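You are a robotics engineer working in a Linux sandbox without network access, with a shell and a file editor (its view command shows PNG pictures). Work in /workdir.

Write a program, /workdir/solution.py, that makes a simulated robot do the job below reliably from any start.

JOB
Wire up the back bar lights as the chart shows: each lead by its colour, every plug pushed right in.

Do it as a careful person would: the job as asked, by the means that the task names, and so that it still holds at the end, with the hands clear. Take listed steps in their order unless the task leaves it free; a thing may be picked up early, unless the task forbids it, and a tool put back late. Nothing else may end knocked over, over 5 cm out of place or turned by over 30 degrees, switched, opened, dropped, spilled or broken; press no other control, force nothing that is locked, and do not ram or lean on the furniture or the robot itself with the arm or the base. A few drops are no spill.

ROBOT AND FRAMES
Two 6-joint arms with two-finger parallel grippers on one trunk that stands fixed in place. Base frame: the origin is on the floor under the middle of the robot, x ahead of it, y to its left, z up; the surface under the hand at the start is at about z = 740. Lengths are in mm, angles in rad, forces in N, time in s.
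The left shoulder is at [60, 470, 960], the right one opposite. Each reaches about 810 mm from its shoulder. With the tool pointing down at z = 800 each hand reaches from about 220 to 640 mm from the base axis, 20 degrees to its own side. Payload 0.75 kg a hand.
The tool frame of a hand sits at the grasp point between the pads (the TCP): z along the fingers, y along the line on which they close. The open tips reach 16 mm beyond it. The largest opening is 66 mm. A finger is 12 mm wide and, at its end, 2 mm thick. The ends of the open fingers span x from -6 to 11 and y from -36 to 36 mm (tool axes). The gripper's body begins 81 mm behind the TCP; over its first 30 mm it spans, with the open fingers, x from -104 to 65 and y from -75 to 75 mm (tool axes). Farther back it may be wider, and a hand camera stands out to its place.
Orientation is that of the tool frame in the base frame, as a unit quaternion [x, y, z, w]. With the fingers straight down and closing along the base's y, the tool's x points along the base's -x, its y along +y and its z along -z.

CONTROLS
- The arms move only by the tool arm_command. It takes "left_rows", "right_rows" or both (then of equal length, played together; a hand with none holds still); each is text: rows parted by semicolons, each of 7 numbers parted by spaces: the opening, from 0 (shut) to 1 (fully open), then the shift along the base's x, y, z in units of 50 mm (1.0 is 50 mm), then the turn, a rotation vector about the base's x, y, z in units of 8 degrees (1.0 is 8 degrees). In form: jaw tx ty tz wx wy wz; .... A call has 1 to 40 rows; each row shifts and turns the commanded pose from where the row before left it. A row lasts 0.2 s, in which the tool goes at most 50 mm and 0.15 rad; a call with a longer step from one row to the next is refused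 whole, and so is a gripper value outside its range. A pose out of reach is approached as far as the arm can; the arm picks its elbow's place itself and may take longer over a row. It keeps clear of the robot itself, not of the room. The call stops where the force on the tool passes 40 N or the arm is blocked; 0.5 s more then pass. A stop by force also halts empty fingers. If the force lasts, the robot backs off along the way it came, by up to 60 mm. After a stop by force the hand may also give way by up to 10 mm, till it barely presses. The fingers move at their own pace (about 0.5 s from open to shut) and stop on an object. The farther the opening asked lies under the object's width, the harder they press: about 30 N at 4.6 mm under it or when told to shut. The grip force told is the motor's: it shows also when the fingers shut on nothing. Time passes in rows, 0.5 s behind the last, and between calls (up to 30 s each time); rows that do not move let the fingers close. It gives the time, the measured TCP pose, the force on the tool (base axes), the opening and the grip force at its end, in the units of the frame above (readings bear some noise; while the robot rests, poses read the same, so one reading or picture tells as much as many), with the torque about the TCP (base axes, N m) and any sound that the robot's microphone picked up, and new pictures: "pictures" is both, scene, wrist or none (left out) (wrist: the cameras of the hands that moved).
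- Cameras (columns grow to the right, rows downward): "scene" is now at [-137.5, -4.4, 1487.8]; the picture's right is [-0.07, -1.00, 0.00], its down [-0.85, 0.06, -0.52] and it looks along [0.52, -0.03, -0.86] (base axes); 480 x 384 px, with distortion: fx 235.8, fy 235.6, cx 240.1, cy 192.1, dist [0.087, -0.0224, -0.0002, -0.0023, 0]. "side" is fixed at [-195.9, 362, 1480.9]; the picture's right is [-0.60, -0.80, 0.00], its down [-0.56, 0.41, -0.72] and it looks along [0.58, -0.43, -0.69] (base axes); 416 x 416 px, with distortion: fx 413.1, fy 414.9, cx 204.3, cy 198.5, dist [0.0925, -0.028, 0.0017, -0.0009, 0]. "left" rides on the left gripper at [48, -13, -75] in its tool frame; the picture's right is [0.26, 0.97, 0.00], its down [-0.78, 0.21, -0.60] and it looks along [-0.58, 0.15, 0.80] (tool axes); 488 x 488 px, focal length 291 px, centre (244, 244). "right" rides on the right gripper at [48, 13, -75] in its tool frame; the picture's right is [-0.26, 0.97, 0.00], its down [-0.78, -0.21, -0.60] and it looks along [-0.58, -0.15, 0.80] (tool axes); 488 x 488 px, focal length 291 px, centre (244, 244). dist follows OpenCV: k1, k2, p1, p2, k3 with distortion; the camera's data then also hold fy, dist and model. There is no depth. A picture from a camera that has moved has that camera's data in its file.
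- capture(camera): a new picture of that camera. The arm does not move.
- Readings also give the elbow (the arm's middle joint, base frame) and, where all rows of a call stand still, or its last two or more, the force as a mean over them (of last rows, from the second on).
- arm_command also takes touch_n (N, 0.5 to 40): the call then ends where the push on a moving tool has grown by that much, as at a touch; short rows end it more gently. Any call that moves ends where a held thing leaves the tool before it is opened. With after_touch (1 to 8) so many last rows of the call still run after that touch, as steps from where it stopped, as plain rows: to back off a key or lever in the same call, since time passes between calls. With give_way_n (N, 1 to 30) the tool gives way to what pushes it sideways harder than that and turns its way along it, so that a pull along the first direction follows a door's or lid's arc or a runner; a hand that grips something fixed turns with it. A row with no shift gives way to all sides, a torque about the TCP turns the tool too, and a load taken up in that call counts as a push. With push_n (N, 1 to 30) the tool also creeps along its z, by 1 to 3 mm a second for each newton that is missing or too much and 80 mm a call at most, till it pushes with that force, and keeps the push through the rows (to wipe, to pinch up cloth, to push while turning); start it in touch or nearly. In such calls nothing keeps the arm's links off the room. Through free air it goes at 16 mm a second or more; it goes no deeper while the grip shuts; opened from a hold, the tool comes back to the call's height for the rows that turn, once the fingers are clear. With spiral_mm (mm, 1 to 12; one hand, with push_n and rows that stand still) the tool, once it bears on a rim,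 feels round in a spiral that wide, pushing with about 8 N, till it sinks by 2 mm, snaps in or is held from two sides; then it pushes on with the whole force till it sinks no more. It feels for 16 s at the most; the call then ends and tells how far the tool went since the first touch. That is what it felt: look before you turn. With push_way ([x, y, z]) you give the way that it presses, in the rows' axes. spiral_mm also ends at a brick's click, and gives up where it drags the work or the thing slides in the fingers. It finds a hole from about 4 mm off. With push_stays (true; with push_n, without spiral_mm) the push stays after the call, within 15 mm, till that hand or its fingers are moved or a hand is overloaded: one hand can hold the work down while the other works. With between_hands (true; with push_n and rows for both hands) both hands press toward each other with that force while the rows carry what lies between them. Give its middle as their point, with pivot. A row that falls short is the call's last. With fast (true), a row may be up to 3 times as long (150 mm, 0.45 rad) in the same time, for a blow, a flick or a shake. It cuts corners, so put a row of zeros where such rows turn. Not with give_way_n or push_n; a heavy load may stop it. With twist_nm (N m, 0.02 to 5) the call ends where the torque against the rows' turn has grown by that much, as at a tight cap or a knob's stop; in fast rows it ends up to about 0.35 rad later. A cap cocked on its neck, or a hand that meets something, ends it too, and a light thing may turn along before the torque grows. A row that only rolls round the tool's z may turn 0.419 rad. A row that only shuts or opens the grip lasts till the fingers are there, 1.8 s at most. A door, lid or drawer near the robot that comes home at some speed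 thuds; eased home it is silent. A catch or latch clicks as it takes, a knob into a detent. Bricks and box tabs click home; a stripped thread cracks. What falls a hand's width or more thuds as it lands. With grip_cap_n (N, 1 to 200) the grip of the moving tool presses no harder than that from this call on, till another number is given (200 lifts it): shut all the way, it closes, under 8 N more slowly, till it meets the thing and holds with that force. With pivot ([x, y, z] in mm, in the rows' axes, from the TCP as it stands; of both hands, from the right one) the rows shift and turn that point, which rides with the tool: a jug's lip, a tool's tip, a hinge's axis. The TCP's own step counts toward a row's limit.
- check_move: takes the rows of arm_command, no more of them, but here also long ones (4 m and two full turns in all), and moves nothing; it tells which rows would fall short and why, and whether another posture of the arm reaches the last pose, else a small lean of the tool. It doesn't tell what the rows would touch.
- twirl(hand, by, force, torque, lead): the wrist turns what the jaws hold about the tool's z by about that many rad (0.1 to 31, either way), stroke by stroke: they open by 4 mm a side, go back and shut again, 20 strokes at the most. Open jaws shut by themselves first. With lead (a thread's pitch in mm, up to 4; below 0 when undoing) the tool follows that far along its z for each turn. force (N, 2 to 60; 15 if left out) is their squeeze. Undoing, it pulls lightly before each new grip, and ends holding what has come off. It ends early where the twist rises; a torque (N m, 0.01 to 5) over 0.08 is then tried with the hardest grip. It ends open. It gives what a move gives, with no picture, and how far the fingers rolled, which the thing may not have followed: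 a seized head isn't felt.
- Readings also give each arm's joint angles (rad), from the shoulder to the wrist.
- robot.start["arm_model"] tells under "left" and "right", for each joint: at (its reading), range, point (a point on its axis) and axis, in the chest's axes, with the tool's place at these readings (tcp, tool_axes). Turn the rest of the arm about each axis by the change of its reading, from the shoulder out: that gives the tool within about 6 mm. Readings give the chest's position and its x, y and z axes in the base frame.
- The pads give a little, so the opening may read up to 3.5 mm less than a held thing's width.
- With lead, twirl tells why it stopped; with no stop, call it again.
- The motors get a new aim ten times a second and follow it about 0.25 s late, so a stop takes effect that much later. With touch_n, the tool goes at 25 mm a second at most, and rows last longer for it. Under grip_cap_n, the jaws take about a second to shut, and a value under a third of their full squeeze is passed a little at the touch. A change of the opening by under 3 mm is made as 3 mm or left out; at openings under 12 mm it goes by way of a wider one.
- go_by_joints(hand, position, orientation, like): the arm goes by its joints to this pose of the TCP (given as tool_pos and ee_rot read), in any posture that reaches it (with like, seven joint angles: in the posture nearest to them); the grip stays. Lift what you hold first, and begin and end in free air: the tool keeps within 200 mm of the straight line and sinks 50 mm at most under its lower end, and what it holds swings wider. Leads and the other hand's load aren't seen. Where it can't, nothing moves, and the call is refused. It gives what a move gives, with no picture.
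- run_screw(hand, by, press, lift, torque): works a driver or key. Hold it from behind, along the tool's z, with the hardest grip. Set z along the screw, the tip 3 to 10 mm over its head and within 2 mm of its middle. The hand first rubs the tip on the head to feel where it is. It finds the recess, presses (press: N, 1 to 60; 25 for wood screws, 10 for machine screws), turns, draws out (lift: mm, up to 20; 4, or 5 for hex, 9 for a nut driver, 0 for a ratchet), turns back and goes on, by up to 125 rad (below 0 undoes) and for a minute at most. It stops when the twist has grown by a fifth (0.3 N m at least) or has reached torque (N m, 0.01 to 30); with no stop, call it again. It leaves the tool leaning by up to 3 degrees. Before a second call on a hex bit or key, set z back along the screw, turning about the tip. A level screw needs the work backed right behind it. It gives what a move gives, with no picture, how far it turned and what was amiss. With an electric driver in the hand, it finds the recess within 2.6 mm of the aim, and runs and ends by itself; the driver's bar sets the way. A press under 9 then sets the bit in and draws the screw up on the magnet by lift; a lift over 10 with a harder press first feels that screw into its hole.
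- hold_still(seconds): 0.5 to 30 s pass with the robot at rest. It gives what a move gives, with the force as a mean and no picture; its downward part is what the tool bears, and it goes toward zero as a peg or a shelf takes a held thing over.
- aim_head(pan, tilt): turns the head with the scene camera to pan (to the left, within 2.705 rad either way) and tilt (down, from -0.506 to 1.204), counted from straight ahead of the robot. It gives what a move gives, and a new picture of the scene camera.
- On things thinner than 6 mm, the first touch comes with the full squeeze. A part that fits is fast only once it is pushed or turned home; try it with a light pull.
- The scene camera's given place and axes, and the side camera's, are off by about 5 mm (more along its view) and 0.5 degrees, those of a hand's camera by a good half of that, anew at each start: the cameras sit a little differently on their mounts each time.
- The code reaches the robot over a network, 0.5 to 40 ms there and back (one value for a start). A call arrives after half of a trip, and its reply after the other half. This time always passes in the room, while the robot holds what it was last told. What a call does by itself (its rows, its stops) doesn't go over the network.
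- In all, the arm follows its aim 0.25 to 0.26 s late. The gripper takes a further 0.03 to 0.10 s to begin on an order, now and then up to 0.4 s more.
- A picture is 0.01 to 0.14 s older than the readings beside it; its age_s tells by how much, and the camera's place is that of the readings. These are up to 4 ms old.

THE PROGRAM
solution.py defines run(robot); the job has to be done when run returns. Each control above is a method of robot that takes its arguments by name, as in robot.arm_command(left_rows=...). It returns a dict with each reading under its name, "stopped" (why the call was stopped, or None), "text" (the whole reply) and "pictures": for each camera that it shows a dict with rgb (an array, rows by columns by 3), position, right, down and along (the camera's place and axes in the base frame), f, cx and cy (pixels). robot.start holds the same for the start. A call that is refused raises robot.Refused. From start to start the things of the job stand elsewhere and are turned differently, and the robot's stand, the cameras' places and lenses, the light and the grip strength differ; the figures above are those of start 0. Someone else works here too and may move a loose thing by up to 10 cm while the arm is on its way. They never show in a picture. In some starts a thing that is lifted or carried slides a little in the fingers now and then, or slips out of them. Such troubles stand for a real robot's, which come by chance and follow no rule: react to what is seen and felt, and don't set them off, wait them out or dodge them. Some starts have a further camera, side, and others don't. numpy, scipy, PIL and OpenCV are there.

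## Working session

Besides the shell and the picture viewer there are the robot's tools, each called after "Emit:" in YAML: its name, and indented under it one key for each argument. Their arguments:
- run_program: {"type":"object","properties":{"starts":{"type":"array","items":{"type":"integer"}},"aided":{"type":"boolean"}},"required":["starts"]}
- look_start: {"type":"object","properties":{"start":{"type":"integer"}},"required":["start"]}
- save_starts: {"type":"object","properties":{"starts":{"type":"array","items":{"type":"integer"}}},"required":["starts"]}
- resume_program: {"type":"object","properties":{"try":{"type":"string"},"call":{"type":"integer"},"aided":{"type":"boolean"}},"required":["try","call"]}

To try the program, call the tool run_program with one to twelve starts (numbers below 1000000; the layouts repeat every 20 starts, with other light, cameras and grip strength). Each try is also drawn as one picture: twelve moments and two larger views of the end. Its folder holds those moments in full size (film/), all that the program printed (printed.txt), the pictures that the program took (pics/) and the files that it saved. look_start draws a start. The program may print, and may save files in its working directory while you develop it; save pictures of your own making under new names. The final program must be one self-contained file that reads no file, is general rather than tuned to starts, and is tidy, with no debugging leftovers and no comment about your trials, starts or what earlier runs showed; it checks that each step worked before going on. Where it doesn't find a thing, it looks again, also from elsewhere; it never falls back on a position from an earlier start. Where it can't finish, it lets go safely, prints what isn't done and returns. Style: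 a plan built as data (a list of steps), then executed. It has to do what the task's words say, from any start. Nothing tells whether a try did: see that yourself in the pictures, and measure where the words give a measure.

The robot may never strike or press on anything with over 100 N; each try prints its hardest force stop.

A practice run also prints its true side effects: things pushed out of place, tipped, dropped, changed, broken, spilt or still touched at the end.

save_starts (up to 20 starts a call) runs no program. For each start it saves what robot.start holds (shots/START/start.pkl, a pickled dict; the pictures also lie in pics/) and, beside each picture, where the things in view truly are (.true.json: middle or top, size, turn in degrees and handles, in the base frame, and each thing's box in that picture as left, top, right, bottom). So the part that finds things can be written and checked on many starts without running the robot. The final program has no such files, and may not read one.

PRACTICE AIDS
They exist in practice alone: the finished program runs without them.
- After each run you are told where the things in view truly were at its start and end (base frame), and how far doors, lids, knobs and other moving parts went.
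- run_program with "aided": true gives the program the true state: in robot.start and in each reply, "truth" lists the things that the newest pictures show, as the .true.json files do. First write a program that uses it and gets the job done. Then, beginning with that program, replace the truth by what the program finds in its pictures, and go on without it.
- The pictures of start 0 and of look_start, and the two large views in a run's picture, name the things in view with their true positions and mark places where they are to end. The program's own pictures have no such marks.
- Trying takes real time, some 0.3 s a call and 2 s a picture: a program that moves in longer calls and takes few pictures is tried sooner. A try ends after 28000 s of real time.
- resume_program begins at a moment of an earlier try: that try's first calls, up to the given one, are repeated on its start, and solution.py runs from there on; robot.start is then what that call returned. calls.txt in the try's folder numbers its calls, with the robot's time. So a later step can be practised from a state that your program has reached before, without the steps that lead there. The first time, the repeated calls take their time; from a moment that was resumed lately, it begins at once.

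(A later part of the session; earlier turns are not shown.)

```bash
cd /workdir && cat src/p5_arm.py src/p6_rig.py src/p7_grips.py
```

```text
# ---------------------------------------------------------------- moving an arm

FULL_WIDTH = 66.0
PLINTH_X, PLINTH_Z = 165.0, 835.0
HAND_BODY = np.vstack([box((-22, 22), np.linspace(-75, 75, 7), (-81, -111)),
                       box((45, 65), (-25, 0, 25), (-66, -92)),
                       box((-104, -80, -55), (-24, 0, 24), (-88, -135)),
                       box((-35, 35), (-35, 35), (-160, -230))])
FINGER_SKIN = np.vstack([FINGER, *[np.linspace(FINGER[a], FINGER[b], 7)
                                   for a, b in ((1, 4), (2, 5), (3, 11), (5, 7))]])


class Trouble(Exception):
    """A step didn't work out as meant."""


def finger_skins(width):
    return np.vstack([finger_points(FINGER_SKIN, side, width) for side in (1, -1)])


def obstacles():
    """Boxes around the things of the board, in its frame."""
    blocks = [((-5, -415, -50), (75, 415, DECK_Z))]
    for name, (y, width, depth, _, _) in DEVICES.items():
        blocks.append(((0, y - width / 2, 0), (depth, y + width / 2, LID_Z)))
        if name.endswith("light"):
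            blocks.append(((LAMP_X - LAMP_RADIUS, y - LAMP_RADIUS, 0),
                           (LAMP_X + LAMP_RADIUS, y + LAMP_RADIUS, LAMP_Z)))
        if name == "dimmer":
            blocks.append(((10, y - 20, 0), (55, y + 20, LID_Z + 24)))
    return blocks


class Surroundings:
    """What the hands keep clear of: the board, the plugs in it and the robot's plinth."""

    def __init__(self, calibration):
        self.calibration, self.blocks, self.plugged = calibration, obstacles(), {}

    def clearance(self, points):
        local = self.calibration.board.inner(points)
        plugs = [((-42, SOCKETS[name][1] - 7, SOCKET_Z - 7), (0, SOCKETS[name][1] + 7, SOCKET_Z + 7))
                 for name in self.plugged]
        low, high = np.array(self.blocks + plugs).transpose(1, 0, 2)[:, :, None]
        outside = np.maximum(np.maximum(low - local, local - high), 0)
        plinth = np.hypot(np.maximum(points[:, 0] - PLINTH_X, 0), np.maximum(points[:, 2] - PLINTH_Z, 0))
        return min(np.linalg.norm(outside, axis=-1).min(), plinth.min() - 4)


def between(first, last, shift=40.0, angle=0.12):
    """Poses in even steps from first (left out) to last, the shortest way."""
    twist = first.twist_to(last)
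    count = int(max(np.linalg.norm(last.p - first.p) / shift, np.linalg.norm(twist) / angle)) + 1
    return [Pose(first.p + (last.p - first.p) * k / count, turn(twist * k / count) @ first.R)
            for k in range(1, count + 1)]


def stroke(target, way, length):
    """Poses that run up to the target along a way and slow down. The joints' friction then
    leaves the same error each time, so that a second stroke cancels it."""
    return [target.shifted(-way * length * share) for share in (1, 1, 0.67, 0.4, 0.23, 0.1, 0.03, 0)]


def row_text(rows):
    return ";".join(" ".join(f"{number:.5f}" for number in row) for row in rows)


class Arm:
    """One arm. All poses given to it are true ones, not those that its motors read."""

    def __init__(self, hand, surroundings, start):
        self.hand, self.side, self.surroundings = hand, SIDE[hand], surroundings
        self.calibration = surroundings.calibration
        self.chain = self.calibration.chains[hand]
        self.opening = FULL_WIDTH
        self.held = None  # the pose in the tool frame of the plug that it carries
        self.read(start)

    def read(self, reply):
        self.q = self.chain.reading(reply, self.hand)
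        self.width = reply[f"{self.hand}_width"]
        self.force = np.array(reply.get(f"{self.hand}_mean force", reply[f"{self.hand}_ft_force"]))

    @property
    def tool(self):
        return self.calibration.tool(self.hand, self.q)

    def reading_for(self, pose):
        """What the motors read when the tool is truly at a pose."""
        q = self.chain.solve(pose)[0]
        read = self.chain.forward(q - self.calibration.joint_errors(self.hand, q))[0]
        return read * self.chain.forward(q)[0].inverse() * pose

    def slack(self, pose):
        """How many mm a pose could move before the arm is stretched or its wrist at a limit."""
        q, spare = self.chain.solve(pose)
        inside = np.minimum(q - self.chain.range[:, 0], self.chain.range[:, 1] - q).min()
        return min(spare, 150 * inside, 150 * (q[4] - 0.2))

    def room(self, pose, width=None):
        """How far the hand stays from everything but the table and the loose leads."""
        parts = [HAND_BODY, finger_skins(width or self.width)]
        if self.held is not None and width is None:
            parts.append(self.held.outer([[PLUG_TIP, 0, 0]]))
        return self.surroundings.clearance(pose.outer(np.vstack(parts)))

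    def stance(self, pose):
        """A pose as the wrist's x and y, the tool's z, and a yaw that the wrist gets to, pitch, roll."""
        yaw, roll, tip = Rotation.from_matrix(pose.R).as_euler("ZXY")
        wrist = pose.outer([0, 0, -self.chain.hand])
        dx, dy, _ = wrist - self.chain.shoulder
        outward = np.arctan2(dy, dx)
        return np.array([*wrist[:2], pose.p[2], outward + wrap(yaw - outward), wrap(np.pi - tip), roll])

    def sweep(self, stances):
        """Poses in small steps through a row of stances."""
        poses = []
        for a, b in zip(stances, stances[1:]):
            count = int(np.ceil(max(np.linalg.norm((b - a)[:3]) / 35, np.linalg.norm((b - a)[3:]) / 0.11) - 0.05))
            for stance in np.linspace(a, b, count + 1)[1:]:
                axes = tool_axes(*stance[3:])
                poses.append(Pose(stance[:3] + self.chain.hand * axes[:, 2] * [1, 1, 0], axes))
        return poses

    def route(self, target, height):
        """Poses that lead to the target, travelling no lower than a height."""
        ends = [self.tool, target]
        first, last = map(self.stance, ends)
        least = min(12, *(self.room(pose) - 1 for pose in ends))
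        for lift, inward, upright in ((0, 0, 0), (0, 30, 0.5), (50, 30, 0.5), (0, 0, 1), (40, 60, 1),
                                      (100, 60, 1)):
            above = [np.r_[end[:2], max(end[2], height), end[3:]] for end in (first, last)]
            aside = [np.r_[end[:2] + inward * unit([320, 240 * self.side] - end[:2]),
                           max(end[2], height + lift), end[3], end[4:] * (1 - upright)]
                     for end in (first, last)]
            poses = self.sweep([first, above[0], *aside, above[1], last])
            joints = [self.q] + [self.chain.solve(pose)[0] for pose in poses]
            if np.abs(np.diff(joints, axis=0)).max(initial=0) < 0.5 and all(
                    self.slack(pose) > 2 and self.room(pose) > least for pose in poses):
                return poses
        raise Trouble(f"the {self.hand} hand finds no way")

    def rows(self, poses):
        """Rows that take the tool through poses, as steps from where it is now."""
        rows, last = [], self.chain.forward(self.q)[0]
        for pose in poses:
            for step in between(last, self.reading_for(pose), 48, 0.145):
                rows.append(self.row(step.p - last.p, last.twist_to(step)))
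                last = step
        return rows

    def row(self, shift, twist):
        return [self.opening / FULL_WIDTH, *shift / 50, *np.degrees(twist) / 8]

    def rest(self, count):
        return [self.row(np.zeros(3), np.zeros(3))] * count


# ---------------------------------------------------------------- the robot as a whole

TRAVEL_Z = TABLE_Z + 85


class Rig:
    """Both arms and their cameras."""

    def __init__(self, robot):
        self.robot = robot
        self.calibration = Calibration({hand: Chain(robot.start, hand) for hand in HANDS},
                                       self.board_from_afar())
        self.surroundings = Surroundings(self.calibration)
        self.arms = {hand: Arm(hand, self.surroundings, robot.start) for hand in HANDS}
        self.table = {}
        self.reply = robot.start

    @property
    def board(self):
        return self.calibration.board

    def board_from_afar(self):
        reply = self.robot.start
        for pan, tilt in ((0, 0.85), (0.3, 0.85), (-0.3, 0.85), (None, None)):
            board, match = find_board(View(reply["pictures"]["scene"]))
            if match > 0.5:
                return board
            if pan is not None:
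                reply = self.robot.aim_head(pan=pan, tilt=tilt)
        raise Trouble("the board isn't in sight")

    def send(self, rows, look=False, **options):
        """Plays rows for one or both arms, then rests. Tells why they were cut short, if so."""
        count = max(map(len, rows.values())) + 1
        rows = {arm: own + arm.rest(count - len(own)) for arm, own in rows.items()}
        for first in range(0, count, 40):
            texts = {f"{arm.hand}_rows": row_text(own[first:first + 40]) for arm, own in rows.items()}
            pictures = "wrist" if look and first + 40 >= count else "none"
            try:
                self.reply = self.robot.arm_command(**texts, pictures=pictures, **options)
            except self.robot.Refused as refusal:
                return str(refusal)
            for arm in self.arms.values():
                arm.read(self.reply)
            if self.reply["stopped"]:
                return self.reply["stopped"]
        return None

    def move(self, paths, look=False):
        """Takes arms along their poses and checks that they got there."""
        stopped = self.send({arm: arm.rows(poses) for arm, poses in paths.items()}, look)
        if stopped:
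            raise Trouble(f"a move was cut short: {stopped}")
        for arm, poses in paths.items():
            if poses and np.linalg.norm(arm.tool.p - poses[-1].p) > 35:
                raise Trouble(f"the {arm.hand} hand didn't get where it was sent")

    def view(self, arm):
        """The arm's newest picture, placed by the board's marks in it."""
        pictures = self.reply.get("pictures") or {}
        if arm.hand not in pictures:
            pictures = self.robot.capture(camera=arm.hand)["pictures"]
        view = View(pictures[arm.hand])
        self.calibration.hide_fingers(view, arm.hand, arm.width)
        unhidden = view.clear.copy()
        if arm.held is not None:
            for part in (BODY, PIN):
                view.hide(arm.held.outer(part), self.calibration.mount(arm.hand))
        view.marks = self.calibration.see_board(view, arm.hand, arm.q, MARKS)
        view.clear = unhidden
        for other in self.others(arm):
            view.hide(other.tool.outer(np.vstack([HAND_BODY, finger_skins(other.width)])))
        return view

    def evidence(self, arm, view):
        """The maps of the leads' colours in a picture."""
        colour = table_colour(view, self.board)
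        if colour is not None:
            self.table[arm.hand] = colour
        return lead_evidence(view, self.table[arm.hand])

    def table_view(self, arm):
        """The arm's newest picture without the board and the plugs in it, and its evidence."""
        view = self.view(arm)
        hide_board(view, self.board)
        for socket in self.surroundings.plugged:
            view.hide(seat(self.board, socket).outer(SURROUND))
        return view, self.evidence(arm, view)

    def others(self, arm):
        return [other for other in self.arms.values() if other is not arm]

    def parking(self, arm):
        return Pose([290, 380 * arm.side, TABLE_Z + 200], tool_axes(0))

    def park(self, *arms):
        away = [arm for arm in arms if np.linalg.norm(arm.tool.p - self.parking(arm).p) > 70]
        if away:
            self.move({arm: arm.route(self.parking(arm), TRAVEL_Z) for arm in away})

    def calibrate(self):
        """Each hand looks at its own fingers and at the board from several sides."""
        tour = [(-130, 250, 170, 0, 10, 0), (-120, 190, 150, 0, 15, 0), (-90, 320, 90, 0, 15, 0),
                (-110, 330, 90, -70, 15, 0), (-140, 270, 100, -40, 20, 0), (-110, 220, 85, 0, 25, 18),
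                (-110, 220, 85, 0, 20, -18), (-130, 180, 100, 40, 15, 0), (-130, 200, 90, 75, 10, 0),
                (-100, 170, 90, 0, 25, 0)]
        self.move({arm: arm.route(Pose([270, 260 * arm.side, TABLE_Z + 130], tool_axes(-1.2 * arm.side)),
                                  TRAVEL_Z) for arm in self.arms.values()}, look=True)
        for hand, arm in self.arms.items():
            self.calibration.see_fingers(View(self.reply["pictures"][hand]), hand, arm.width)
        for x, y, z, *angles in tour:
            paths = {}
            for arm in self.arms.values():
                yaw, pitch, roll = np.radians(angles) * [arm.side, 1, arm.side]
                pose = Pose([self.board.p[0] + x, y * arm.side, TABLE_Z + z], tool_axes(yaw, pitch, roll))
                if arm.slack(pose) > 15:
                    paths[arm] = arm.route(pose, TRAVEL_Z)
            if paths:
                self.move(paths, look=True)
            for arm in paths:
                self.table_view(arm)
        for hand, count in self.calibration.sightings.items():
            if count < 3:
                raise Trouble(f"the {hand} camera doesn't make out the board")

    def survey(self, colour, yaw=0.0):
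        """Looks over the table from above for the loose plugs of a lead."""
        scene, front = Scene(colour), self.board.p[0]
        near, far = (255, -0.05), (front - 150, 0.17)
        for arm in self.arms.values():
            arm.opening = FULL_WIDTH
        for (x, pitch), middle in ((near, 115), (near, -115), (far, -115), (far, 115)):
            self.move({arm: arm.route(Pose([x, middle + 235 * arm.side, TABLE_Z + 245],
                                           tool_axes(yaw * arm.side, pitch)), TRAVEL_Z)
                       for arm in self.arms.values()}, look=True)
            for arm in self.arms.values():
                view, evidence = self.table_view(arm)
                scene.note(scene.add(view, evidence, [(PLINTH_X + front) / 2, view.pose.p[1]],
                                     [(front - PLINTH_X) / 2, 260]))
        return scene


# ---------------------------------------------------------------- choosing a grip

PAD_X = 3.5
PITCHES = (10, 15, 20, 25, 30, 35)


def gripping(spot, axes, opening):
    """The tool's pose with its fingertips on the table, either side of a spot of a lead,
    and how far they reach past the lead's middle."""
    tips = np.vstack([finger_points(FINGER[:4], side, opening) for side in (1, -1)]) - [PAD_X, 0, 0]
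    depth = (spot[2] - TABLE_Z + (tips @ axes[2]).min()) / axes[2, 2]
    return Pose(spot - axes @ [PAD_X, 0, depth], axes), FINGER[0, 2] - depth


def plain_grip(plug, pitch):
    return gripping(plug.outer([-3, 0, 0]), tool_axes(yaw_of(plug), np.radians(pitch)), 22)[0]


def rolled(plug, roll):
    return plug * Pose(np.zeros(3), turn(EX * np.radians(roll)))


def ways_in(rig, socket):
    """For each arm and pitch of its fingers that can plug in here: the cost and the roll."""
    lying = plug_pose([0, 0, TABLE_Z + PLUG_RADIUS], 0)
    ways = {}
    for arm, pitch, roll in product(rig.arms.values(), PITCHES, (0, 8, -8, 16, -16, 24, -24, 32, -32)):
        poses = [rolled(seat(rig.board, socket, gap), roll) * lying.inverse() * plain_grip(lying, pitch)
                 for gap in (-2, 30, 90)]
        slack = min(map(arm.slack, poses))
        cost = abs(roll) / 20 + abs(pitch - 20) / 20 + max(40 - slack, 0) / 12
        if slack > 10 and cost < ways.get((arm, pitch), [np.inf])[0] and arm.room(poses[0], 22) > 2:
            ways[arm, pitch] = cost, roll
    return ways


class Spot:
    """A place by which to take a lead: on a plug, or behind it on the cord."""

    def __init__(self, scene, plug, pose, behind):
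        self.plug, self.pose, self.behind = plug, pose, behind
        self.on_plug = behind < PLUG_FRONT
        self.radius = PLUG_RADIUS if self.on_plug else CORD_RADIUS
        self.opening = 2 * self.radius + 9
        lanes = np.r_[-1, 1][:, None] * (self.radius + np.arange(1, 10, 2))
        footprints = np.array([box(np.arange(-8, 9, 2), lanes.ravel(), [z - self.radius]) for z in (2.5, 7, 12)])
        self.clutter = scene.crowded(pose.outer(footprints)).any(0).mean()
        beneath = box(np.arange(-22, 23, 2), (-8, 8), [-4])[None]
        self.tidy = self.on_plug and self.clutter < 0.04 and scene.crowded(plug.outer(beneath)).sum() < 2
        self.cost = 12 * np.sqrt(self.clutter) + (abs(behind - 3) / 5 if self.on_plug else 4 + behind / 40)


def spots_of(scene, plug, score):
    cord = scene.follow_cord(plug, 150)
    spots = [Spot(scene, plug, pose, behind) for pose, behind in cord[::2]]
    if score > 0.55:
        spots += [Spot(scene, plug, plug * Pose([-behind, 0, 0]), behind) for behind in (3, 7, -1, 10, -5, -9)]
    return sorted(spots, key=lambda spot: spot.cost)


class Grip:
    """An arm's way to take a spot. One that is fit takes the plug straight to its socket;
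    any other lays it down in a better place first."""

    def __init__(self, arm, spot, pitch, roll, turned, ways):
        self.arm, self.spot, self.pitch, self.roll = arm, spot, pitch, roll
        yaw = yaw_of(spot.pose) + turned
        axes = tool_axes(yaw, np.radians(pitch), np.radians(roll))
        self.tool, _ = gripping(spot.pose.p, axes, spot.opening)
        self.down = tool_axes(yaw, 0, np.radians(roll))[:, 2]
        self.axes_in_hand = tool_axes(turned, np.radians(pitch)).T
        self.fit = (spot.tidy and not turned and abs(roll) <= 10 and -2 < spot.behind < 8
                    and (arm, pitch) in ways)
        self.cost = spot.cost + (roll / 16) ** 2 + (ways[arm, pitch][0] if self.fit else 6 + abs(pitch) / 30)
        bite = gripping(spot.pose.p, axes, 2 * spot.radius)[1]
        self.cost += max(2.5 - bite, 0) * (1 if bite > 0.5 else 10)

    def strain(self):
        """What it costs beyond that to be short of reach or room; None where it can't be done."""
        slack = min(self.arm.slack(self.tool.shifted(-self.down * height)) for height in (0, 80))
        room = self.arm.room(self.tool, self.spot.opening) if slack > 6 else 0
        return max(25 - slack, 0) / 8 + max(10 - room, 0) / 2 if room > 2.5 else None

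    def held(self, tool):
        """Where the plug is in the hand, once it has shut with the tool at this pose."""
        miss = tool.p - self.tool.p
        miss[2] = np.clip(miss[2], -2.0 * abs(np.sin(np.radians(self.roll))), 1.2)
        spot = Pose(self.tool.p + miss, tool.R).inner(self.spot.pose.p) * [1, 0, 1]
        tilt = turn(EY * (tool.R[:, 1] @ tool.twist_to(self.tool)))
        return Pose(spot, tilt @ self.axes_in_hand) * Pose([min(self.spot.behind, 45), 0, 0])


def best_grip(arms, spots, ways, bias):
    """The cheapest grip that can be done, if any. bias(grip) adds to a grip's cost."""
    grips = []
    for arm, spot, roll in product(arms, spots, (0, 10, -10, 20, -20, 28, -28)):
        angles = [(pitch, 0) for pitch in (-20, 0, 20)] + [(pitch, np.pi) for pitch in (0, 20)]
        if spot.tidy and abs(roll) <= 10:
            angles += [(pitch, 0) for pitch in PITCHES if pitch != 20]
        grips += [Grip(arm, spot, pitch, roll, turned, ways) for pitch, turned in angles]
    best, least = None, np.inf
    for cost, grip in sorted(((grip.cost + bias(grip), grip) for grip in grips), key=lambda pair: pair[0]):
        if cost >= least:
            break
        strain = grip.strain()
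        if strain is not None and cost + strain < least:
            best, least = grip, cost + strain
    return best


def resting_place(arm, scene, ways, board, start, far_end, tether, goal):
    """Where the arm can lay the plug that it holds, away from start and from other leads,
    for a fit grip. Its cord comes from far_end and reaches as far as tether."""
    corner, cell = np.array([board.p[0] + 30, 560, TABLE_Z]), 3.0
    cells = grid(corner, -EY * cell, -EX * cell, 374, int((corner[0] - PLINTH_X - 10) / cell))
    crowded = np.any([scene.crowded(cells + EZ * z) for z in (2.5, 8, 16, 25)], 0)
    free = cell * cv2.distanceTransform(np.uint8(~crowded), cv2.DIST_L2, 3)
    places = cells[::4, ::4].reshape(-1, 3) + EZ * (PLUG_RADIUS + 1)
    outward = np.arctan2(*(places - far_end).T[1::-1])
    yaws = np.radians(np.arange(0, 360, 20))
    costs = []
    for yaw in yaws:
        cost = (np.abs(wrap(yaw - outward)) + 0.5 * abs(wrap(yaw - yaw_of(start)))
                + distance(places, start.p) / 150 + distance(places, goal) / 400
                + np.maximum(60 - distance(places, start.p), 0) / 10)
        for along in (-np.linalg.norm(arm.held.p) - 5, -5, 15):
            points = places + along * heading(yaw)
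            row, column = np.clip(np.round((corner - points) / cell).astype(int).T[:2], 0,
                                  np.array(free.shape)[:, None] - 1)
            cost += np.maximum(28 - free[row, column], 0) / 6
            cost += np.maximum(np.maximum(board.inner(points)[:, 0] + 95, 250 - points[:, 0]), 0) / 12
        cost[distance(places - PLUG_TIP * heading(yaw), far_end) > tether] = np.inf
        costs.append(cost)
    for index in np.argsort(costs, axis=None)[:6000]:
        turned, place = np.unravel_index(index, (len(yaws), len(places)))
        plug = plug_pose(places[place], yaws[turned])
        tool = plug * arm.held.inverse()
        if (np.isfinite(costs[turned][place]) and min(arm.slack(tool.shifted(EZ * z)) for z in (0, 80)) > 12
                and any(taker.slack(plain_grip(plug, pitch)) > 35 for taker, pitch in ways)
                and arm.room(tool) > 12):
            return plug
    return None
```

```bash
cd /workdir && cat src/p8_job.py hooks.py devlog.py t_hold.py t_off.py mont.py; ls runs; nproc; free -g
```

```text
# ---------------------------------------------------------------- the job

# What the wiring chart shows: each lead's colour and the sockets that it joins.
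CHART = {
    "black": ("power pack OUT", "dimmer IN"),
    "white": ("dimmer OUT", "splitter IN"),
    "red": ("splitter A", "menu light"),
    "blue": ("splitter B", "till light"),
    "yellow": ("splitter C", "shelf light"),
}
IN_HAND = np.array([[3, 0, 0, 0, 0, 0], [0, 0, 0.8, 0, 0, 0], [0, 0, 0, 0, 0.04, 0]])
IN_SOCKET = np.array([[4, 0, 0, 0, 0, 0], [0, 0.7, 0, 0, 0, 0]])


class Connection:
    """The work of getting one plug of a lead into one socket."""

    def __init__(self, rig, colour, socket):
        self.rig, self.colour, self.socket = rig, colour, socket
        self.plugged = rig.surroundings.plugged
        self.anchor = next((name for name, plug in self.plugged.items() if plug == colour), None)
        self.ways = ways_in(rig, socket)
        self.scene = None
        self.tried = []

    def carry_out(self):
        for attempt in range(9):
            try:
                if self.attempt(attempt):
                    return
            except Trouble as trouble:
                self.trouble = trouble
                self.let_go()
        raise Trouble(f"the {self.colour} lead isn't in the {self.socket} socket")

    def attempt(self, number):
        if self.scene is None:
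            self.scene = self.rig.survey(self.colour)
        grip = self.close_in(self.choose())
        firm = self.take(grip)
        if not (firm and grip.fit):
            self.lay_down(grip.arm)
            return False
        self.line_up(grip.arm, self.ways[grip.arm, grip.pitch][1])
        self.push(grip.arm)
        return True

    def bias(self, grip):
        goal = seat(self.rig.board, self.socket).p
        return (distance(grip.spot.plug.p, goal) / 60
                + sum(1.5 for tool in self.tried if tool.is_near(grip.tool, 8, 0.25)))

    def choose(self):
        """The best grip on one of the loose plugs."""
        matches = self.scene.plugs[:2 - bool(self.anchor)]
        sure = [match for match in matches if match[1] > 0.65] or matches
        spots = [spot for match in sure for spot in spots_of(self.scene, *match)]
        grip = best_grip(self.rig.arms.values(), spots, self.ways, self.bias)
        if grip is None:
            self.scene = None
            raise Trouble(f"no {self.colour} plug is to be had")
        return grip

    def close_in(self, grip):
        """Brings the hand over the grip, looking and choosing afresh until it is lined up."""
        rig, arm = self.rig, grip.arm
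        rig.park(*rig.others(arm))
        for height in (55, 28, 28, 28, 28):
            arm.opening = grip.spot.opening
            hover = grip.tool.shifted(-grip.down * height)
            lined_up = arm.tool.is_near(hover, 45, 0.15)
            travel = [] if lined_up else arm.route(hover.shifted(-grip.down * 25), TRAVEL_Z)
            rig.move({arm: travel + stroke(hover, grip.down, 25)}, look=True)
            plug = grip.spot.plug
            found = self.scene.add(*rig.table_view(arm), plug.p, (30, 30))
            found = [match for match in found if match[1] > 0.5 and distance(match[0].p, plug.p) < 25]
            if found:
                self.scene.forget(plug)
                self.scene.note(found[:1])
            elif grip.spot.on_plug:
                self.scene = None
                raise Trouble(f"the {self.colour} plug isn't where it was")
            last = grip.tool
            grip = best_grip([arm], spots_of(self.scene, *(found[0] if found else (plug, 0))), self.ways,
                             lambda new: self.bias(new) + 0.7 * (not new.tool.is_near(last, 5, 0.12)))
            if grip is None:
                self.scene = None
                raise Trouble(f"the {self.colour} lead can't be gripped")
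            if height < 30 and arm.tool.is_near(grip.tool.shifted(-grip.down * height), 4, 0.07):
                return grip
        return grip

    def take(self, grip):
        """Shuts the fingers on the lead and lifts it. Tells whether all felt as it should."""
        rig, arm = self.rig, grip.arm
        self.tried.append(grip.tool)
        self.seen, self.scene, self.start = self.scene, None, grip.spot.plug
        arm.opening = grip.spot.opening
        rig.move({arm: stroke(grip.tool.shifted(grip.down * 1.5), grip.down, 45)})
        on_table = arm.tool.p[2] - grip.tool.p[2] < 2.8
        arm.opening = 0
        rig.send({arm: arm.rest(4)})
        arm.held = grip.held(arm.tool)
        rig.move({arm: [arm.tool.shifted(-grip.down * height) for height in (4, 12, 25, 40)]})
        if arm.width < 1.2:
            raise Trouble(f"the fingers missed the {self.colour} lead")
        return on_table and 10.4 < arm.width < 13

    def lay_down(self, arm):
        """Lays the plug in a clear place from which it can be taken to its socket."""
        rig, board = self.rig, self.rig.board
        far_end, tether = self.start.outer([-200, 0, 0]), np.inf
        others = [plug for plug, score in self.seen.plugs if score > 0.65 and distance(plug.p, self.start.p) > 30]
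        if self.anchor:
            far_end, tether = seat(board, self.anchor).outer([-35, 0, 0]), CORDS[self.colour] - 45
        elif others:
            far_end = others[0].p
        place = resting_place(arm, self.seen, self.ways, board, self.start, far_end, tether,
                              seat(board, self.socket).p)
        tool = (place or self.start) * arm.held.inverse()
        tool.p[2] += max(TABLE_Z + 1 - tool.outer(finger_skins(arm.width))[:, 2].min(), 0)
        rig.move({arm: arm.route(tool.shifted(EZ * 40), TRAVEL_Z) + stroke(tool.shifted(EZ * 14), -EZ, 26)})
        rig.move({arm: stroke(tool, -EZ, 30)})
        self.release(arm, EZ)

    def release(self, arm, way):
        arm.opening, arm.held = arm.width + 12, None
        self.rig.send({arm: arm.rest(3)})
        self.rig.move({arm: [arm.tool.shifted(way * height) for height in (6, 18, 40, 65)]})

    def let_go(self):
        """Puts down whatever is held, after something went wrong."""
        for arm in self.rig.arms.values():
            if arm.held is not None and arm.width > 1.2:
                try:
                    self.lay_down(arm)
                except Trouble:
                    pass
            if arm.held is not None:
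                arm.opening, arm.held = 24, None
                self.rig.send({arm: arm.rest(3)})

    def at(self, arm, gap):
        """The tool's pose that puts the pin's tip gap mm before the socket."""
        return rolled(seat(self.rig.board, self.socket, gap + PLUG_TIP - PLUG_FRONT), self.roll) * arm.held.inverse()

    def line_up(self, arm, roll):
        """Carries the plug to just before its socket, and checks that it hasn't slid."""
        rig, way = self.rig, self.rig.board.R[:, 0]
        self.roll = roll
        rig.move({arm: arm.route(self.at(arm, 75), TRAVEL_Z - 10) + stroke(self.at(arm, 55), way, 20)}, look=True)
        view = rig.view(arm)
        self.check_hold(arm, view)
        rig.move({arm: stroke(self.at(arm, 14), way, 35)}, look=True)
        sightings = 0
        for _ in range(5):
            sightings += bool(rig.view(arm).marks)
            if sightings and arm.tool.is_near(self.at(arm, 4), 1.2, 0.015):
                return
            rig.move({arm: stroke(self.at(arm, 4), way, 22)}, look=True)
        if not sightings:
            raise Trouble(f"the {self.socket} socket isn't in sight")

    def check_hold(self, arm, view):
        if not 10.4 < arm.width < 13:
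            raise Trouble(f"the {self.colour} plug slid in the fingers")

    def push(self, arm):
        """Pushes the plug straight in, step by step, till it snaps home."""
        rig, way = self.rig, self.rig.board.R[:, 0]
        first, idle, sent = arm.tool, arm.force, np.zeros(6)
        steps_left, snapped = 28, False
        while steps_left > 0:
            tool, target = arm.tool, self.at(arm, 0)
            miss = (target * arm.held).p - (tool * arm.held).p
            depth = -miss @ way
            step = np.r_[1.2 * way + np.clip(0.7 * (miss + depth * way), -1.5, 1.5), 0.6 * tool.twist_to(target)]
            if depth > -1:
                step += arm.chain.give(arm.q, 2.0 * way)
            sent += step
            steps_left -= 1
            stopped = rig.send({arm: [arm.row(step[:3], step[3:])]})
            if not snapped and "snap" in str(rig.reply.get("heard")):
                snapped, steps_left = True, 1
            if stopped or (idle - arm.force) @ way > 27 or np.linalg.norm(arm.force) > 35 or depth > 17:
                break
        if not stopped:
            lead = sent - np.r_[arm.tool.p - first.p - 3 * way, first.twist_to(arm.tool)]
            rig.send({arm: [arm.row(-lead[:3] / 3, -lead[3:] / 3)] * 3})
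        if not snapped:
            rig.move({arm: between(arm.tool, self.at(arm, 35), 6)})
            raise Trouble(f"the {self.colour} plug didn't snap into the {self.socket} socket")
        self.release(arm, -arm.tool.R[:, 2])
        self.plugged[self.socket] = self.colour


def socket_gaps(rig, sockets):
    """Looks along the sockets. Tells for each how many mm its plug lacks of being right in,
    or None if there is none."""
    colours = {socket: colour for colour, ends in CHART.items() for socket in ends}
    gaps = {}
    for arm in rig.arms.values():
        own = [name for name in sockets if (seat(rig.board, name).p[1] > 0) == (arm.side > 0)]
        own.sort(key=lambda name: -arm.side * SOCKETS[name][1])
        while own:
            rig.park(*rig.others(arm))
            poses = [rig.board * Pose([-30, SOCKETS[own[0]][1] + back * arm.side, 125],
                                      tool_axes(-arm.side * np.pi / 2, 0.35)) for back in range(-10, 140, 20)]
            arm.opening = FULL_WIDTH
            pose = next((pose for pose in poses if arm.slack(pose) > 15), poses[-1])
            rig.move({arm: arm.route(pose, TABLE_Z + 140)}, look=True)
            view = rig.view(arm)
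            evidence = rig.evidence(arm, view)
            while own and (not gaps.get(own[0], 0) is None):
                home = seat(rig.board, own[0])
                silhouette = Silhouette(view, evidence[colours[own[0]]], home, 12)
                plug = silhouette.fit(home, IN_SOCKET, 1.0)
                gaps[own.pop(0)] = (-home.inner(plug.p)[0], silhouette.shares(plug))
                if own and distance(seat(rig.board, own[0]).p, view.pose.p) > 270:
                    break
    return gaps


def run(robot):
    rig = Rig(robot)
    rig.calibrate()
    for colour, sockets in CHART.items():
        for socket in sockets:
            try:
                Connection(rig, colour, socket).carry_out()
            except Trouble as trouble:
                print(trouble)
    print(socket_gaps(rig, list(SOCKETS)))
    rig.park(*rig.arms.values())


# ================= development hooks
import sys, time, traceback
sys.path.insert(0,'/workdir')
from devlog import Proxy, extra
np.set_printoptions(precision=1,suppress=True,linewidth=190)
_R=[None];SAVE=[True]
def say(*a): print('%3d'%len(_R[0].log),*a)
def P(p): return '(%.0f,%.0f,%.0f°)'%(p.p[0],p.p[1],np.degrees(yaw_of(p)))
def G(g): return '%s behind %d pitch %d roll %d %s clutter %.2f cost %.1f plug %s'%(g.arm.hand,g.spot.behind,g.pitch,g.roll,'FIT' if g.fit else 'relay',g.spot.clutter,g.cost,P(g.spot.plug))
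def draw(view,poses,name,crop=None):
    if not SAVE[0]: return
    im=cv2.resize(np.uint8(np.clip(255*(view.rgb[:,:,::-1]/255)**.75,0,255)),None,fx=2,fy=2,interpolation=cv2.INTER_CUBIC)
    for pose,c in zip(poses,((0,255,0),(255,0,255),(255,255,0))*9):
        for part in (BODY,TAIL,PIN): cv2.polylines(im,[cv2.convexHull(np.int32(np.clip((view.project(pose.outer(part))*2+.5),-999,2000)*16))],True,c,1,cv2.LINE_AA,4)
    im=im[::-1,::-1]
    cv2.imwrite('%03d_%s.jpg'%(len(_R[0].log),name),im if crop is None else im[crop])
def mosaic(scene,name,marks=()):
    if not SAVE[0]: return
    pts=grid([590,560,TABLE_Z+2.5],-EY,-EX,1080,440);tot=0;W=1e-6
    for v,_,_ in scene.looks:
        clear=v.clear;im,seen=v.sample(pts);w=(seen+1e-5*(np.abs(v.project(pts)-244).max(-1)<243))*(300/distance(pts,v.pose.p))**10;tot=tot+im*w[...,None];W=W+w
    im=np.uint8(np.clip(255*((tot/W[...,None])[...,::-1]/255)**.8,0,255)).copy();px=lambda p:(int(560-p[1]),int(590-p[0]))
    for p,s in scene.plugs:
        cv2.circle(im,px(p.outer([30,0,0])),3,(0,255,0),1);cv2.putText(im,'%.2f'%s,px(p.p+[14,0,0]),0,.4,(0,255,0))
    for p in marks: cv2.arrowedLine(im,px(p.outer([-10,0,0])),px(p.outer([10,0,0])),(255,0,255),1,tipLength=.3)
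    cv2.imwrite('%03d_%s.jpg'%(len(_R[0].log),name),im)
def wrapm(cls,name,after=None,before=None):
    f=getattr(cls,name)
    def g(self,*a,**k):
        if before: before(self,*a,**k)
        t=time.process_time()
        try: r=f(self,*a,**k)
        except Trouble as e:
            if not getattr(e,'said',0): say('TROUBLE in',name,':',e);e.said=1
            raise
        if after: after(self,r,time.process_time()-t,*a,**k)
        return r
    setattr(cls,name,g)
wrapm(Rig,'calibrate',lambda s,r,t:say('board',s.board.p,s.calibration.sightings))
wrapm(Rig,'survey',lambda s,r,t,*a,**k:(say('survey %.0fs'%t,[P(p)+'%.2f'%c for p,c in r.plugs]),mosaic(r,'survey')))
wrapm(Rig,'send',lambda s,r,t,*a,**k:r and say('STOP',r[:150]))
wrapm(Connection,'carry_out',None,lambda s:say('=====',s.colour,s.socket,{(a.hand[0],p):(round(c,1),r) for (a,p),(c,r) in sorted(s.ways.items(),key=lambda x:x[1])[:3]}))
wrapm(Connection,'attempt')
wrapm(Connection,'choose',lambda s,r,t:say('choose %.0fs'%t,G(r)))
def _ci(s,r,t,*a):
    say('close_in %.0fs'%t,G(r),[round(c,2) for p,c in s.scene.plugs if distance(p.p,r.spot.plug.p)<1]);draw(s.scene.looks[-1][0],[r.spot.plug],'hover')
wrapm(Connection,'close_in',_ci)
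wrapm(Connection,'take',lambda s,r,t,g:say('take',r,'w',g.arm.width,'N',_R[0].last[g.arm.hand+'_finger_force'],'held',g.arm.held.p))
_held=Grip.held
def held(s,tool):
    say('   shut at',(tool.p-s.tool.p)@s.spot.pose.R,s.arm.force);return _held(s,tool)
Grip.held=held
_rp=resting_place
def resting_place(arm,scene,*a):
    t=time.process_time();r=_rp(arm,scene,*a);say('rest at %.0fs'%(time.process_time()-t),r and P(r));mosaic(scene,'rest',[r] if r else []);return r
def _ch(s,arm,view):
    E=s.rig.evidence(arm,view)[s.colour];g=arm.tool*arm.held;S=Silhouette(view,E,g,8);p=S.fit(g,IN_HAND,1.0)
    say('hold',g.inner(p.p),'pitch %.1f'%np.degrees(turn_vector(g.R.T@p.R))[1],np.round(S.shares(p),2)*100,'w',arm.width,len(view.marks));draw(view,[g,p],'hold',np.s_[300:740,280:700]);_R[0].note('hold',colour=s.colour,held=arm.held.__dict__,hand=arm.hand)
wrapm(Connection,'check_hold',None,_ch)
wrapm(Connection,'line_up')
def _pb(s,arm): s._n=len(_R[0].log);s._tr=[];_cur[0]=(s,arm);say('push from',s.at(arm,0).inverse().inner([0,0,0])*0+(arm.tool.p-s.at(arm,0).p),np.degrees(arm.tool.twist_to(s.at(arm,0))),'roll',s.roll)
_cur=[None]
def _tr(s,r,t,*a,**k):
    if _cur[0] and _cur[0][1].held is not None and _cur[0][0].__dict__.get('_tr') is not None:
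        c,arm=_cur[0];c._tr.append('%.1f/%.0f%s'%((arm.tool.p-c.at(arm,0).p)[0],-arm.force[0],'*' if s.reply.get('heard') else ''))
wrapm(Rig,'send',_tr)
_push=Connection.push
def push(s,arm):
    _pb(s,arm)
    try: _push(s,arm)
    finally: say('   ',' '.join(s._tr));_cur[0]=None
Connection.push=push
wrapm(Connection,'push')
_sg=socket_gaps
def socket_gaps(rig,sockets):
    r=_sg(rig,sockets);say('gaps',{k:v and (round(v[0],1),np.round(np.array(v[1])*100)) if isinstance(v,tuple) else v for k,v in r.items()});return r
_run=run
def run(robot):
    sys.stdout=open('out.txt','w',buffering=1);_R[0]=Proxy(robot);t=time.time()
    try: _run(_R[0])
    except Exception: traceback.print_exc(file=sys.stdout)
    say('END real %.0f cpu %.0f'%(time.time()-t,time.process_time()))
import pickle,sys,os,glob,json,cv2,numpy as np
class Proxy:
    def __init__(s,robot):
        s._r=robot;s.start=robot.start;s.Refused=robot.Refused;s.log=[];s.f=open('log.pkl','wb');pickle.dump(robot.start,s.f)
    def __getattr__(s,name):
        fn=getattr(s._r,name)
        def call(**kw):
            try: r=fn(**kw)
            except s.Refused as e:
                pickle.dump(('call',name,kw,str(e)),s.f);print('REFUSED',e);raise
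            light=dict(r)
            if r.get('pictures'): light['pictures']={c:dict(p,rgb=cv2.imencode('.png',p['rgb'])[1]) for c,p in r['pictures'].items()}
            pickle.dump(('call',name,kw,light),s.f);s.f.flush();s.log.append(name);s.last=r
            return r
        return call
    def note(s,tag,**kw): pickle.dump(('note',tag,kw,len(s.log)),s.f);s.f.flush()
def load(d):
    f=open(d+'/log.pkl','rb');st=pickle.load(f);L=[]
    while True:
        try: L.append(pickle.load(f))
        except Exception: break
    return st,L
def unpack(r):
    if isinstance(r,dict) and r.get('pictures'): r=dict(r,pictures={c:dict(p,rgb=cv2.imdecode(p['rgb'],1)) for c,p in r['pictures'].items()})
    return r
class End(BaseException): pass
class Replay:
    class Refused(Exception): pass
    def __init__(s,d):
        s.start,L=load(d);s.calls=[l for l in L if l[0]=='call'];s.log=[]
    def __getattr__(s,name):
        def call(**kw):
            if len(s.log)>=len(s.calls): raise End()
            _,n,k,r=s.calls[len(s.log)];s.log.append(n)
            if n!=name or k.get('pictures')!=kw.get('pictures') or set(k)!=set(kw): print('DIVERGED at',len(s.log),n,name);raise End()
            if isinstance(r,str): raise s.Refused(r)
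            s.last=unpack(r);return s.last
        return call
    def note(s,*a,**k): pass
def extra(r): return [l for l in r['text'].split('\n') if not l.startswith(('left_','right_','time','chest','head','truth')) and 'joints allow' not in l]
import re,sys,glob
for d in sys.argv[1:]:
    L=open(d+'/out.txt').read().split('\n');c=None
    for i,l in enumerate(L):
        if '=====' in l: c=l.split()[2]
        if ' hold ' in l:
            tr=[x for x in L[i:i+5] if re.search(r'\d/\d',x)]
            if not tr: continue
            t=tr[0].split()[1:];sn=[x for x in t if '*' in x];f=[(float(x.split('/')[0]),float(x.split('/')[1].strip('*'))) for x in t]
            d15=next((a for a,b in f if b>=f[0][1]+6),None)
            print(d[-7:].strip('_star'),l.split()[0],c[:3],re.sub(r'\s+',' ',l[l.index('['):l.index(' w ')]).replace('. ',' '),'|',d15,sn[0] if sn else 'FAIL')
import sys,os; sys.path.insert(0,'/workdir')
import solution as S
from devlog import *
os.makedirs('/workdir/v/off',exist_ok=True);d=os.path.abspath(sys.argv[1]);os.chdir('/workdir/v/off')
R=Replay(d);S._R[0]=R
try: S._run(R)
except End: print('end of replay')
import sys,cv2,numpy as np
def mont(files,out,cols=3,scale=1.0,rot=True,crop=None):
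    ims=[]
    for f in files:
        im=cv2.imread(f) if isinstance(f,str) else f
        if crop: im=im[crop[1]:crop[3],crop[0]:crop[2]]
        if rot and isinstance(f,str) and ('left' in f or 'right' in f): im=im[::-1,::-1]
        im=cv2.resize(np.ascontiguousarray(im),None,fx=scale,fy=scale,interpolation=cv2.INTER_CUBIC)
        if isinstance(f,str): cv2.putText(im,f.split('/')[-1][:-4],(3,14),0,0.5,(0,255,255),1)
        ims.append(im)
    H=max(i.shape[0] for i in ims);W=max(i.shape[1] for i in ims)
    ims=[cv2.copyMakeBorder(i,0,H-i.shape[0],0,W-i.shape[1],0) for i in ims]
    cols=min(cols,len(ims))
    while len(ims)%cols: ims.append(np.zeros_like(ims[0]))
    cv2.imwrite(out,np.vstack([np.hstack(ims[r:r+cols]) for r in range(0,len(ims),cols)]))
if __name__=='__main__':
    mont(sys.argv[4:],sys.argv[1],int(sys.argv[2]),float(sys.argv[3]))
002_start0
003_start0
003_start7
004_start5
004_start9
005_start13
006_start1
006_start11
006_start6
007_start1
007_start13
008_start1
008_start13
008_start21
009_start1
009_start13
010_start1
010_start13
010_start15
010_start19
010_start3
010_start9
2
               total        used        free      shared  buff/cache   available
Mem:               3           0           3           0           0           3
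Swap:              0           0           0
```

```bash
cd /workdir && cat runs/010_start9/out.txt | cut -c1-200; ls runs/010_start9 runs/010_start9/pics | head -70; python3 t_hold.py runs/010_start{1,3,13,15,19}
```

```text
 10 TROUBLE in calibrate : the left camera doesn't make out the board
Traceback (most recent call last):
  File "solution.py", line 1621, in run
    try: _run(_R[0])
         ~~~~^^^^^^^
  File "solution.py", line 1531, in run
    rig.calibrate()
    ~~~~~~~~~~~~~^^
  File "solution.py", line 1573, in g
    try: r=f(self,*a,**k)
           ~^^^^^^^^^^^^^
  File "solution.py", line 1143, in calibrate
    raise Trouble(f"the {hand} camera doesn't make out the board")
<run_path>.Trouble: the left camera doesn't make out the board
 10 END real 31 cpu 4
runs/010_start9:
calls.txt
film
film.png
log.pkl
out.txt
pics
printed.txt
solution.py

runs/010_start9/pics:
000_left.json
000_left.png
000_right.json
000_right.png
000_scene.json
000_scene.png
000_side.json
000_side.png
001_left.json
001_left.png
001_right.json
001_right.png
002_left.json
002_left.png
002_right.json
002_right.png
004_left.json
004_left.png
004_right.json
004_right.png
005_left.json
005_left.png
005_right.json
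005_right.png
006_left.json
006_left.png
006_right.json
006_right.png
008_left.json
008_left.png
008_right.json
008_right.png
009_left.json
009_left.png
009_right.json
009_right.png
010_left.json
010_left.png
010_right.json
010_right.png
012_left.json
012_left.png
012_right.json
012_right.png
013_left.json
013_left.png
013_right.json
013_right.png
1 21 bla [ 1.3 0 -0.5] pitch 1.3 [ 66 67 -43.] | 4.0 8.1/17*
1 89 bla [ 0.9 -0 0.2] pitch 6.7 [ 61 -7 -39.] | 2.5 FAIL
1 125 bla [ 0.9 -0 0.1] pitch 6.2 [ 60 -11 -39.] | 3.4 FAIL
1 182 bla [1.8 0 0.2] pitch 8.4 [ 33 -46 -31.] | 2.5 FAIL
1 236 whi [0.4 0 0.1] pitch -2.0 [ 13 82 -45.] | 2.9 9.5/20*
1 332 whi [ 0.2 -0 0.3] pitch -0.1 [ 1 72 -42.] | 3.5 8.5/18*
1 358 red [ 0.5 0 -0.6] pitch -0.5 [ 76 74 -48.] | 4.6 9.3/16*
1 382 red [ 0.7 0 -0.4] pitch -1.1 [ 70 79 -45.] | 3.9 9.5/17*
1 410 blu [ 0.2 -0 0 ] pitch 0.1 [ 64 82 -43.] | 4.5 10.2/30*
1 450 blu [ 2 -0 0.1] pitch -0.3 [ 62 72 -24.] | 3.3 7.9/18*
1 475 yel [-0.3 -0 0.3] pitch -0.9 [ 73 87 -44.] | 3.8 10.4/19*
1 516 yel [-0.7 0 0.2] pitch -0.8 [ 67 92 -43.] | 4.7 9.9/19*
3 21 bla [ 2.6 0 -0.3] pitch 1.6 [ 62 69 -43.] | 1.6 7.1/20*
3 79 bla [ 0.1 -0 -0.1] pitch 0.5 [ 70 70 -42.] | 3.3 9.6/23*
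3 120 whi [1.8 0 0.6] pitch -1.5 [-14 61 -14.] | 4.0 10.5/26*
3 147 whi [ 0.8 -0 0.2] pitch -0.3 [-14 66 -39.] | 4.9 9.4/15*
3 173 red [ 8.7 0 -0.6] pitch 6.1 [ 6 -81 -27.] | 13.1 FAIL
3 205 red [-0.5 -0 -0.1] pitch -1.2 [ 76 27 -35.] | 4.4 10.4/22*
3 364 blu [ 0.3 -0 -0.4] pitch -0.9 [ 72 80 -44.] | 5.2 10.0/24*
3 478 blu [-1.5 -0 0.2] pitch 1.7 [ 57 47 -43.] | 4.5 FAIL
3 528 blu [-1.1 0 0.3] pitch 0.8 [ 53 40 -31.] | 4.5 FAIL
3 566 yel [0.8 0 0.1] pitch -0.7 [ 78 81 -48.] | 2.9 9.6/28*
3 595 yel [ 0.8 0 -0.2] pitch -0.2 [ 78 77 -47.] | 3.0 9.5/19*
13 21 bla [ 4 0 -0.7] pitch 1.3 [ 72 61 -45.] | -1.0 6.0/20*
13 50 bla [ 3 0 -0.4] pitch 0.7 [ 75 71 -40.] | 1.1 7.5/21*
13 92 whi [-0.3 0 0.2] pitch -1.8 [ 32 88 -48.] | 1.9 9.7/25*
13 134 whi [ 0.3 -0 0.4] pitch -0.6 [ 9 76 -34.] | 2.5 8.8/20*
13 161 red [0.2 0 0.1] pitch -0.8 [ 75 86 -48.] | 4.1 10.7/24*
13 203 red [-0.3 0 0.6] pitch 5.6 [ 69 -7 -39.] | 4.4 FAIL
13 237 red [-0.4 -0 0.3] pitch -0.6 [ 75 74 -31.] | 3.7 9.6/24*
13 265 blu [-0.4 -0 -0 ] pitch -2.2 [ 72 82 -46.] | 4.6 10.5/24*
13 406 blu [0.3 0 0.9] pitch 4.8 [ 57 44 -43.] | 4.1 8.6/22*
13 433 yel [-0.1 -0 0.6] pitch -0.7 [ 79 86 -39.] | 3.6 10.5/28*
13 490 yel [ 0.2 -0 0.1] pitch 0.1 [ 76 72 -21.] | 2.2 9.0/25*
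15 21 bla [ 0.9 -0 -1 ] pitch 0.6 [ 74 65 -45.] | 4.5 8.7/18*
15 115 whi [-0.2 -0 0.1] pitch -1.5 [ 9 62 -49.] | 4.7 9.6/16*
15 141 whi [ 0.3 -0 0.5] pitch -0.7 [ 10 78 -44.] | 4.5 10.0/22*
15 183 red [ 0.2 -0 0.3] pitch -0.1 [ 79 83 -48.] | 4.4 10.4/24*
15 267 blu [ 0.6 -0 -0.4] pitch -0.0 [ 65 78 -40.] | 3.8 7.9/24*
15 395 blu [ 0.7 -0 -0.4] pitch 0.2 [ 69 71 -46.] | 4.4 9.0/18*
15 420 yel [1 0 0.7] pitch -0.9 [ 77 76 -37.] | 2.1 8.6/22*
15 462 yel [-0.4 0 0.1] pitch 1.4 [ 77 77 -48.] | 4.4 FAIL
15 492 yel [ 0.3 -0 -0 ] pitch -0.3 [ 78 85 -45.] | 3.9 FAIL
15 523 yel [-0.4 -0 0.1] pitch -0.1 [ 77 85 -47.] | 3.2 FAIL
15 553 yel [-0.1 0 0.3] pitch 0.0 [ 77 82 -44.] | 3.2 FAIL
15 583 yel [ 0 -0 0.3] pitch -0.3 [ 77 84 -43.] | 2.4 FAIL
15 611 yel [ 0.2 -0 0.3] pitch -1.1 [ 72 79 -49.] | 3.7 10.7/24*
19 21 bla [ 1 0 -0.8] pitch 0.6 [ 72 64 -46.] | 4.0 9.8/16*
19 83 bla [ 0.6 0 -0.4] pitch 0.9 [ 71 73 -48.] | 5.0 9.7/17*
19 109 whi [-0.4 -0 0.4] pitch -2.5 [ 32 87 -42.] | 4.8 9.3/15*
19 135 whi [0.3 0 0.4] pitch -1.3 [ 6 81 -35.] | 3.6 10.1/22*
19 162 red [ 0.7 0 -0.5] pitch -1.1 [ 77 82 -44.] | 2.8 FAIL
19 191 red [ 1.3 -0 -0.2] pitch 0.2 [ 75 75 -24.] | 2.6 8.3/21*
19 230 red [ 0.7 -0 -0.2] pitch 1.0 [ 67 68 -32.] | 2.9 10.0/27*
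19 408 yel [-0.5 -0 -0.1] pitch -2.2 [ 69 87 -41.] | 3.3 8.5/22*
19 497 yel [ 1.1 0 -0.6] pitch -0.3 [ 68 83 -43.] | 4.5 9.1/20*
```

```bash
cd /workdir && ls runs/010_start9/pics/*left.png | tr '\n' ' '; python3 mont.py v/a.jpg 4 0.7 runs/010_start9/pics/000_scene.png $(ls runs/010_start9/pics/*left.png | tail -n +2) 
```

```text
runs/010_start9/pics/000_left.png runs/010_start9/pics/001_left.png runs/010_start9/pics/002_left.png runs/010_start9/pics/004_left.png runs/010_start9/pics/005_left.png runs/010_start9/pics/006_left.png runs/010_start9/pics/008_left.png runs/010_start9/pics/009_left.png runs/010_start9/pics/010_left.png runs/010_start9/pics/012_left.png runs/010_start9/pics/013_left.png 
```

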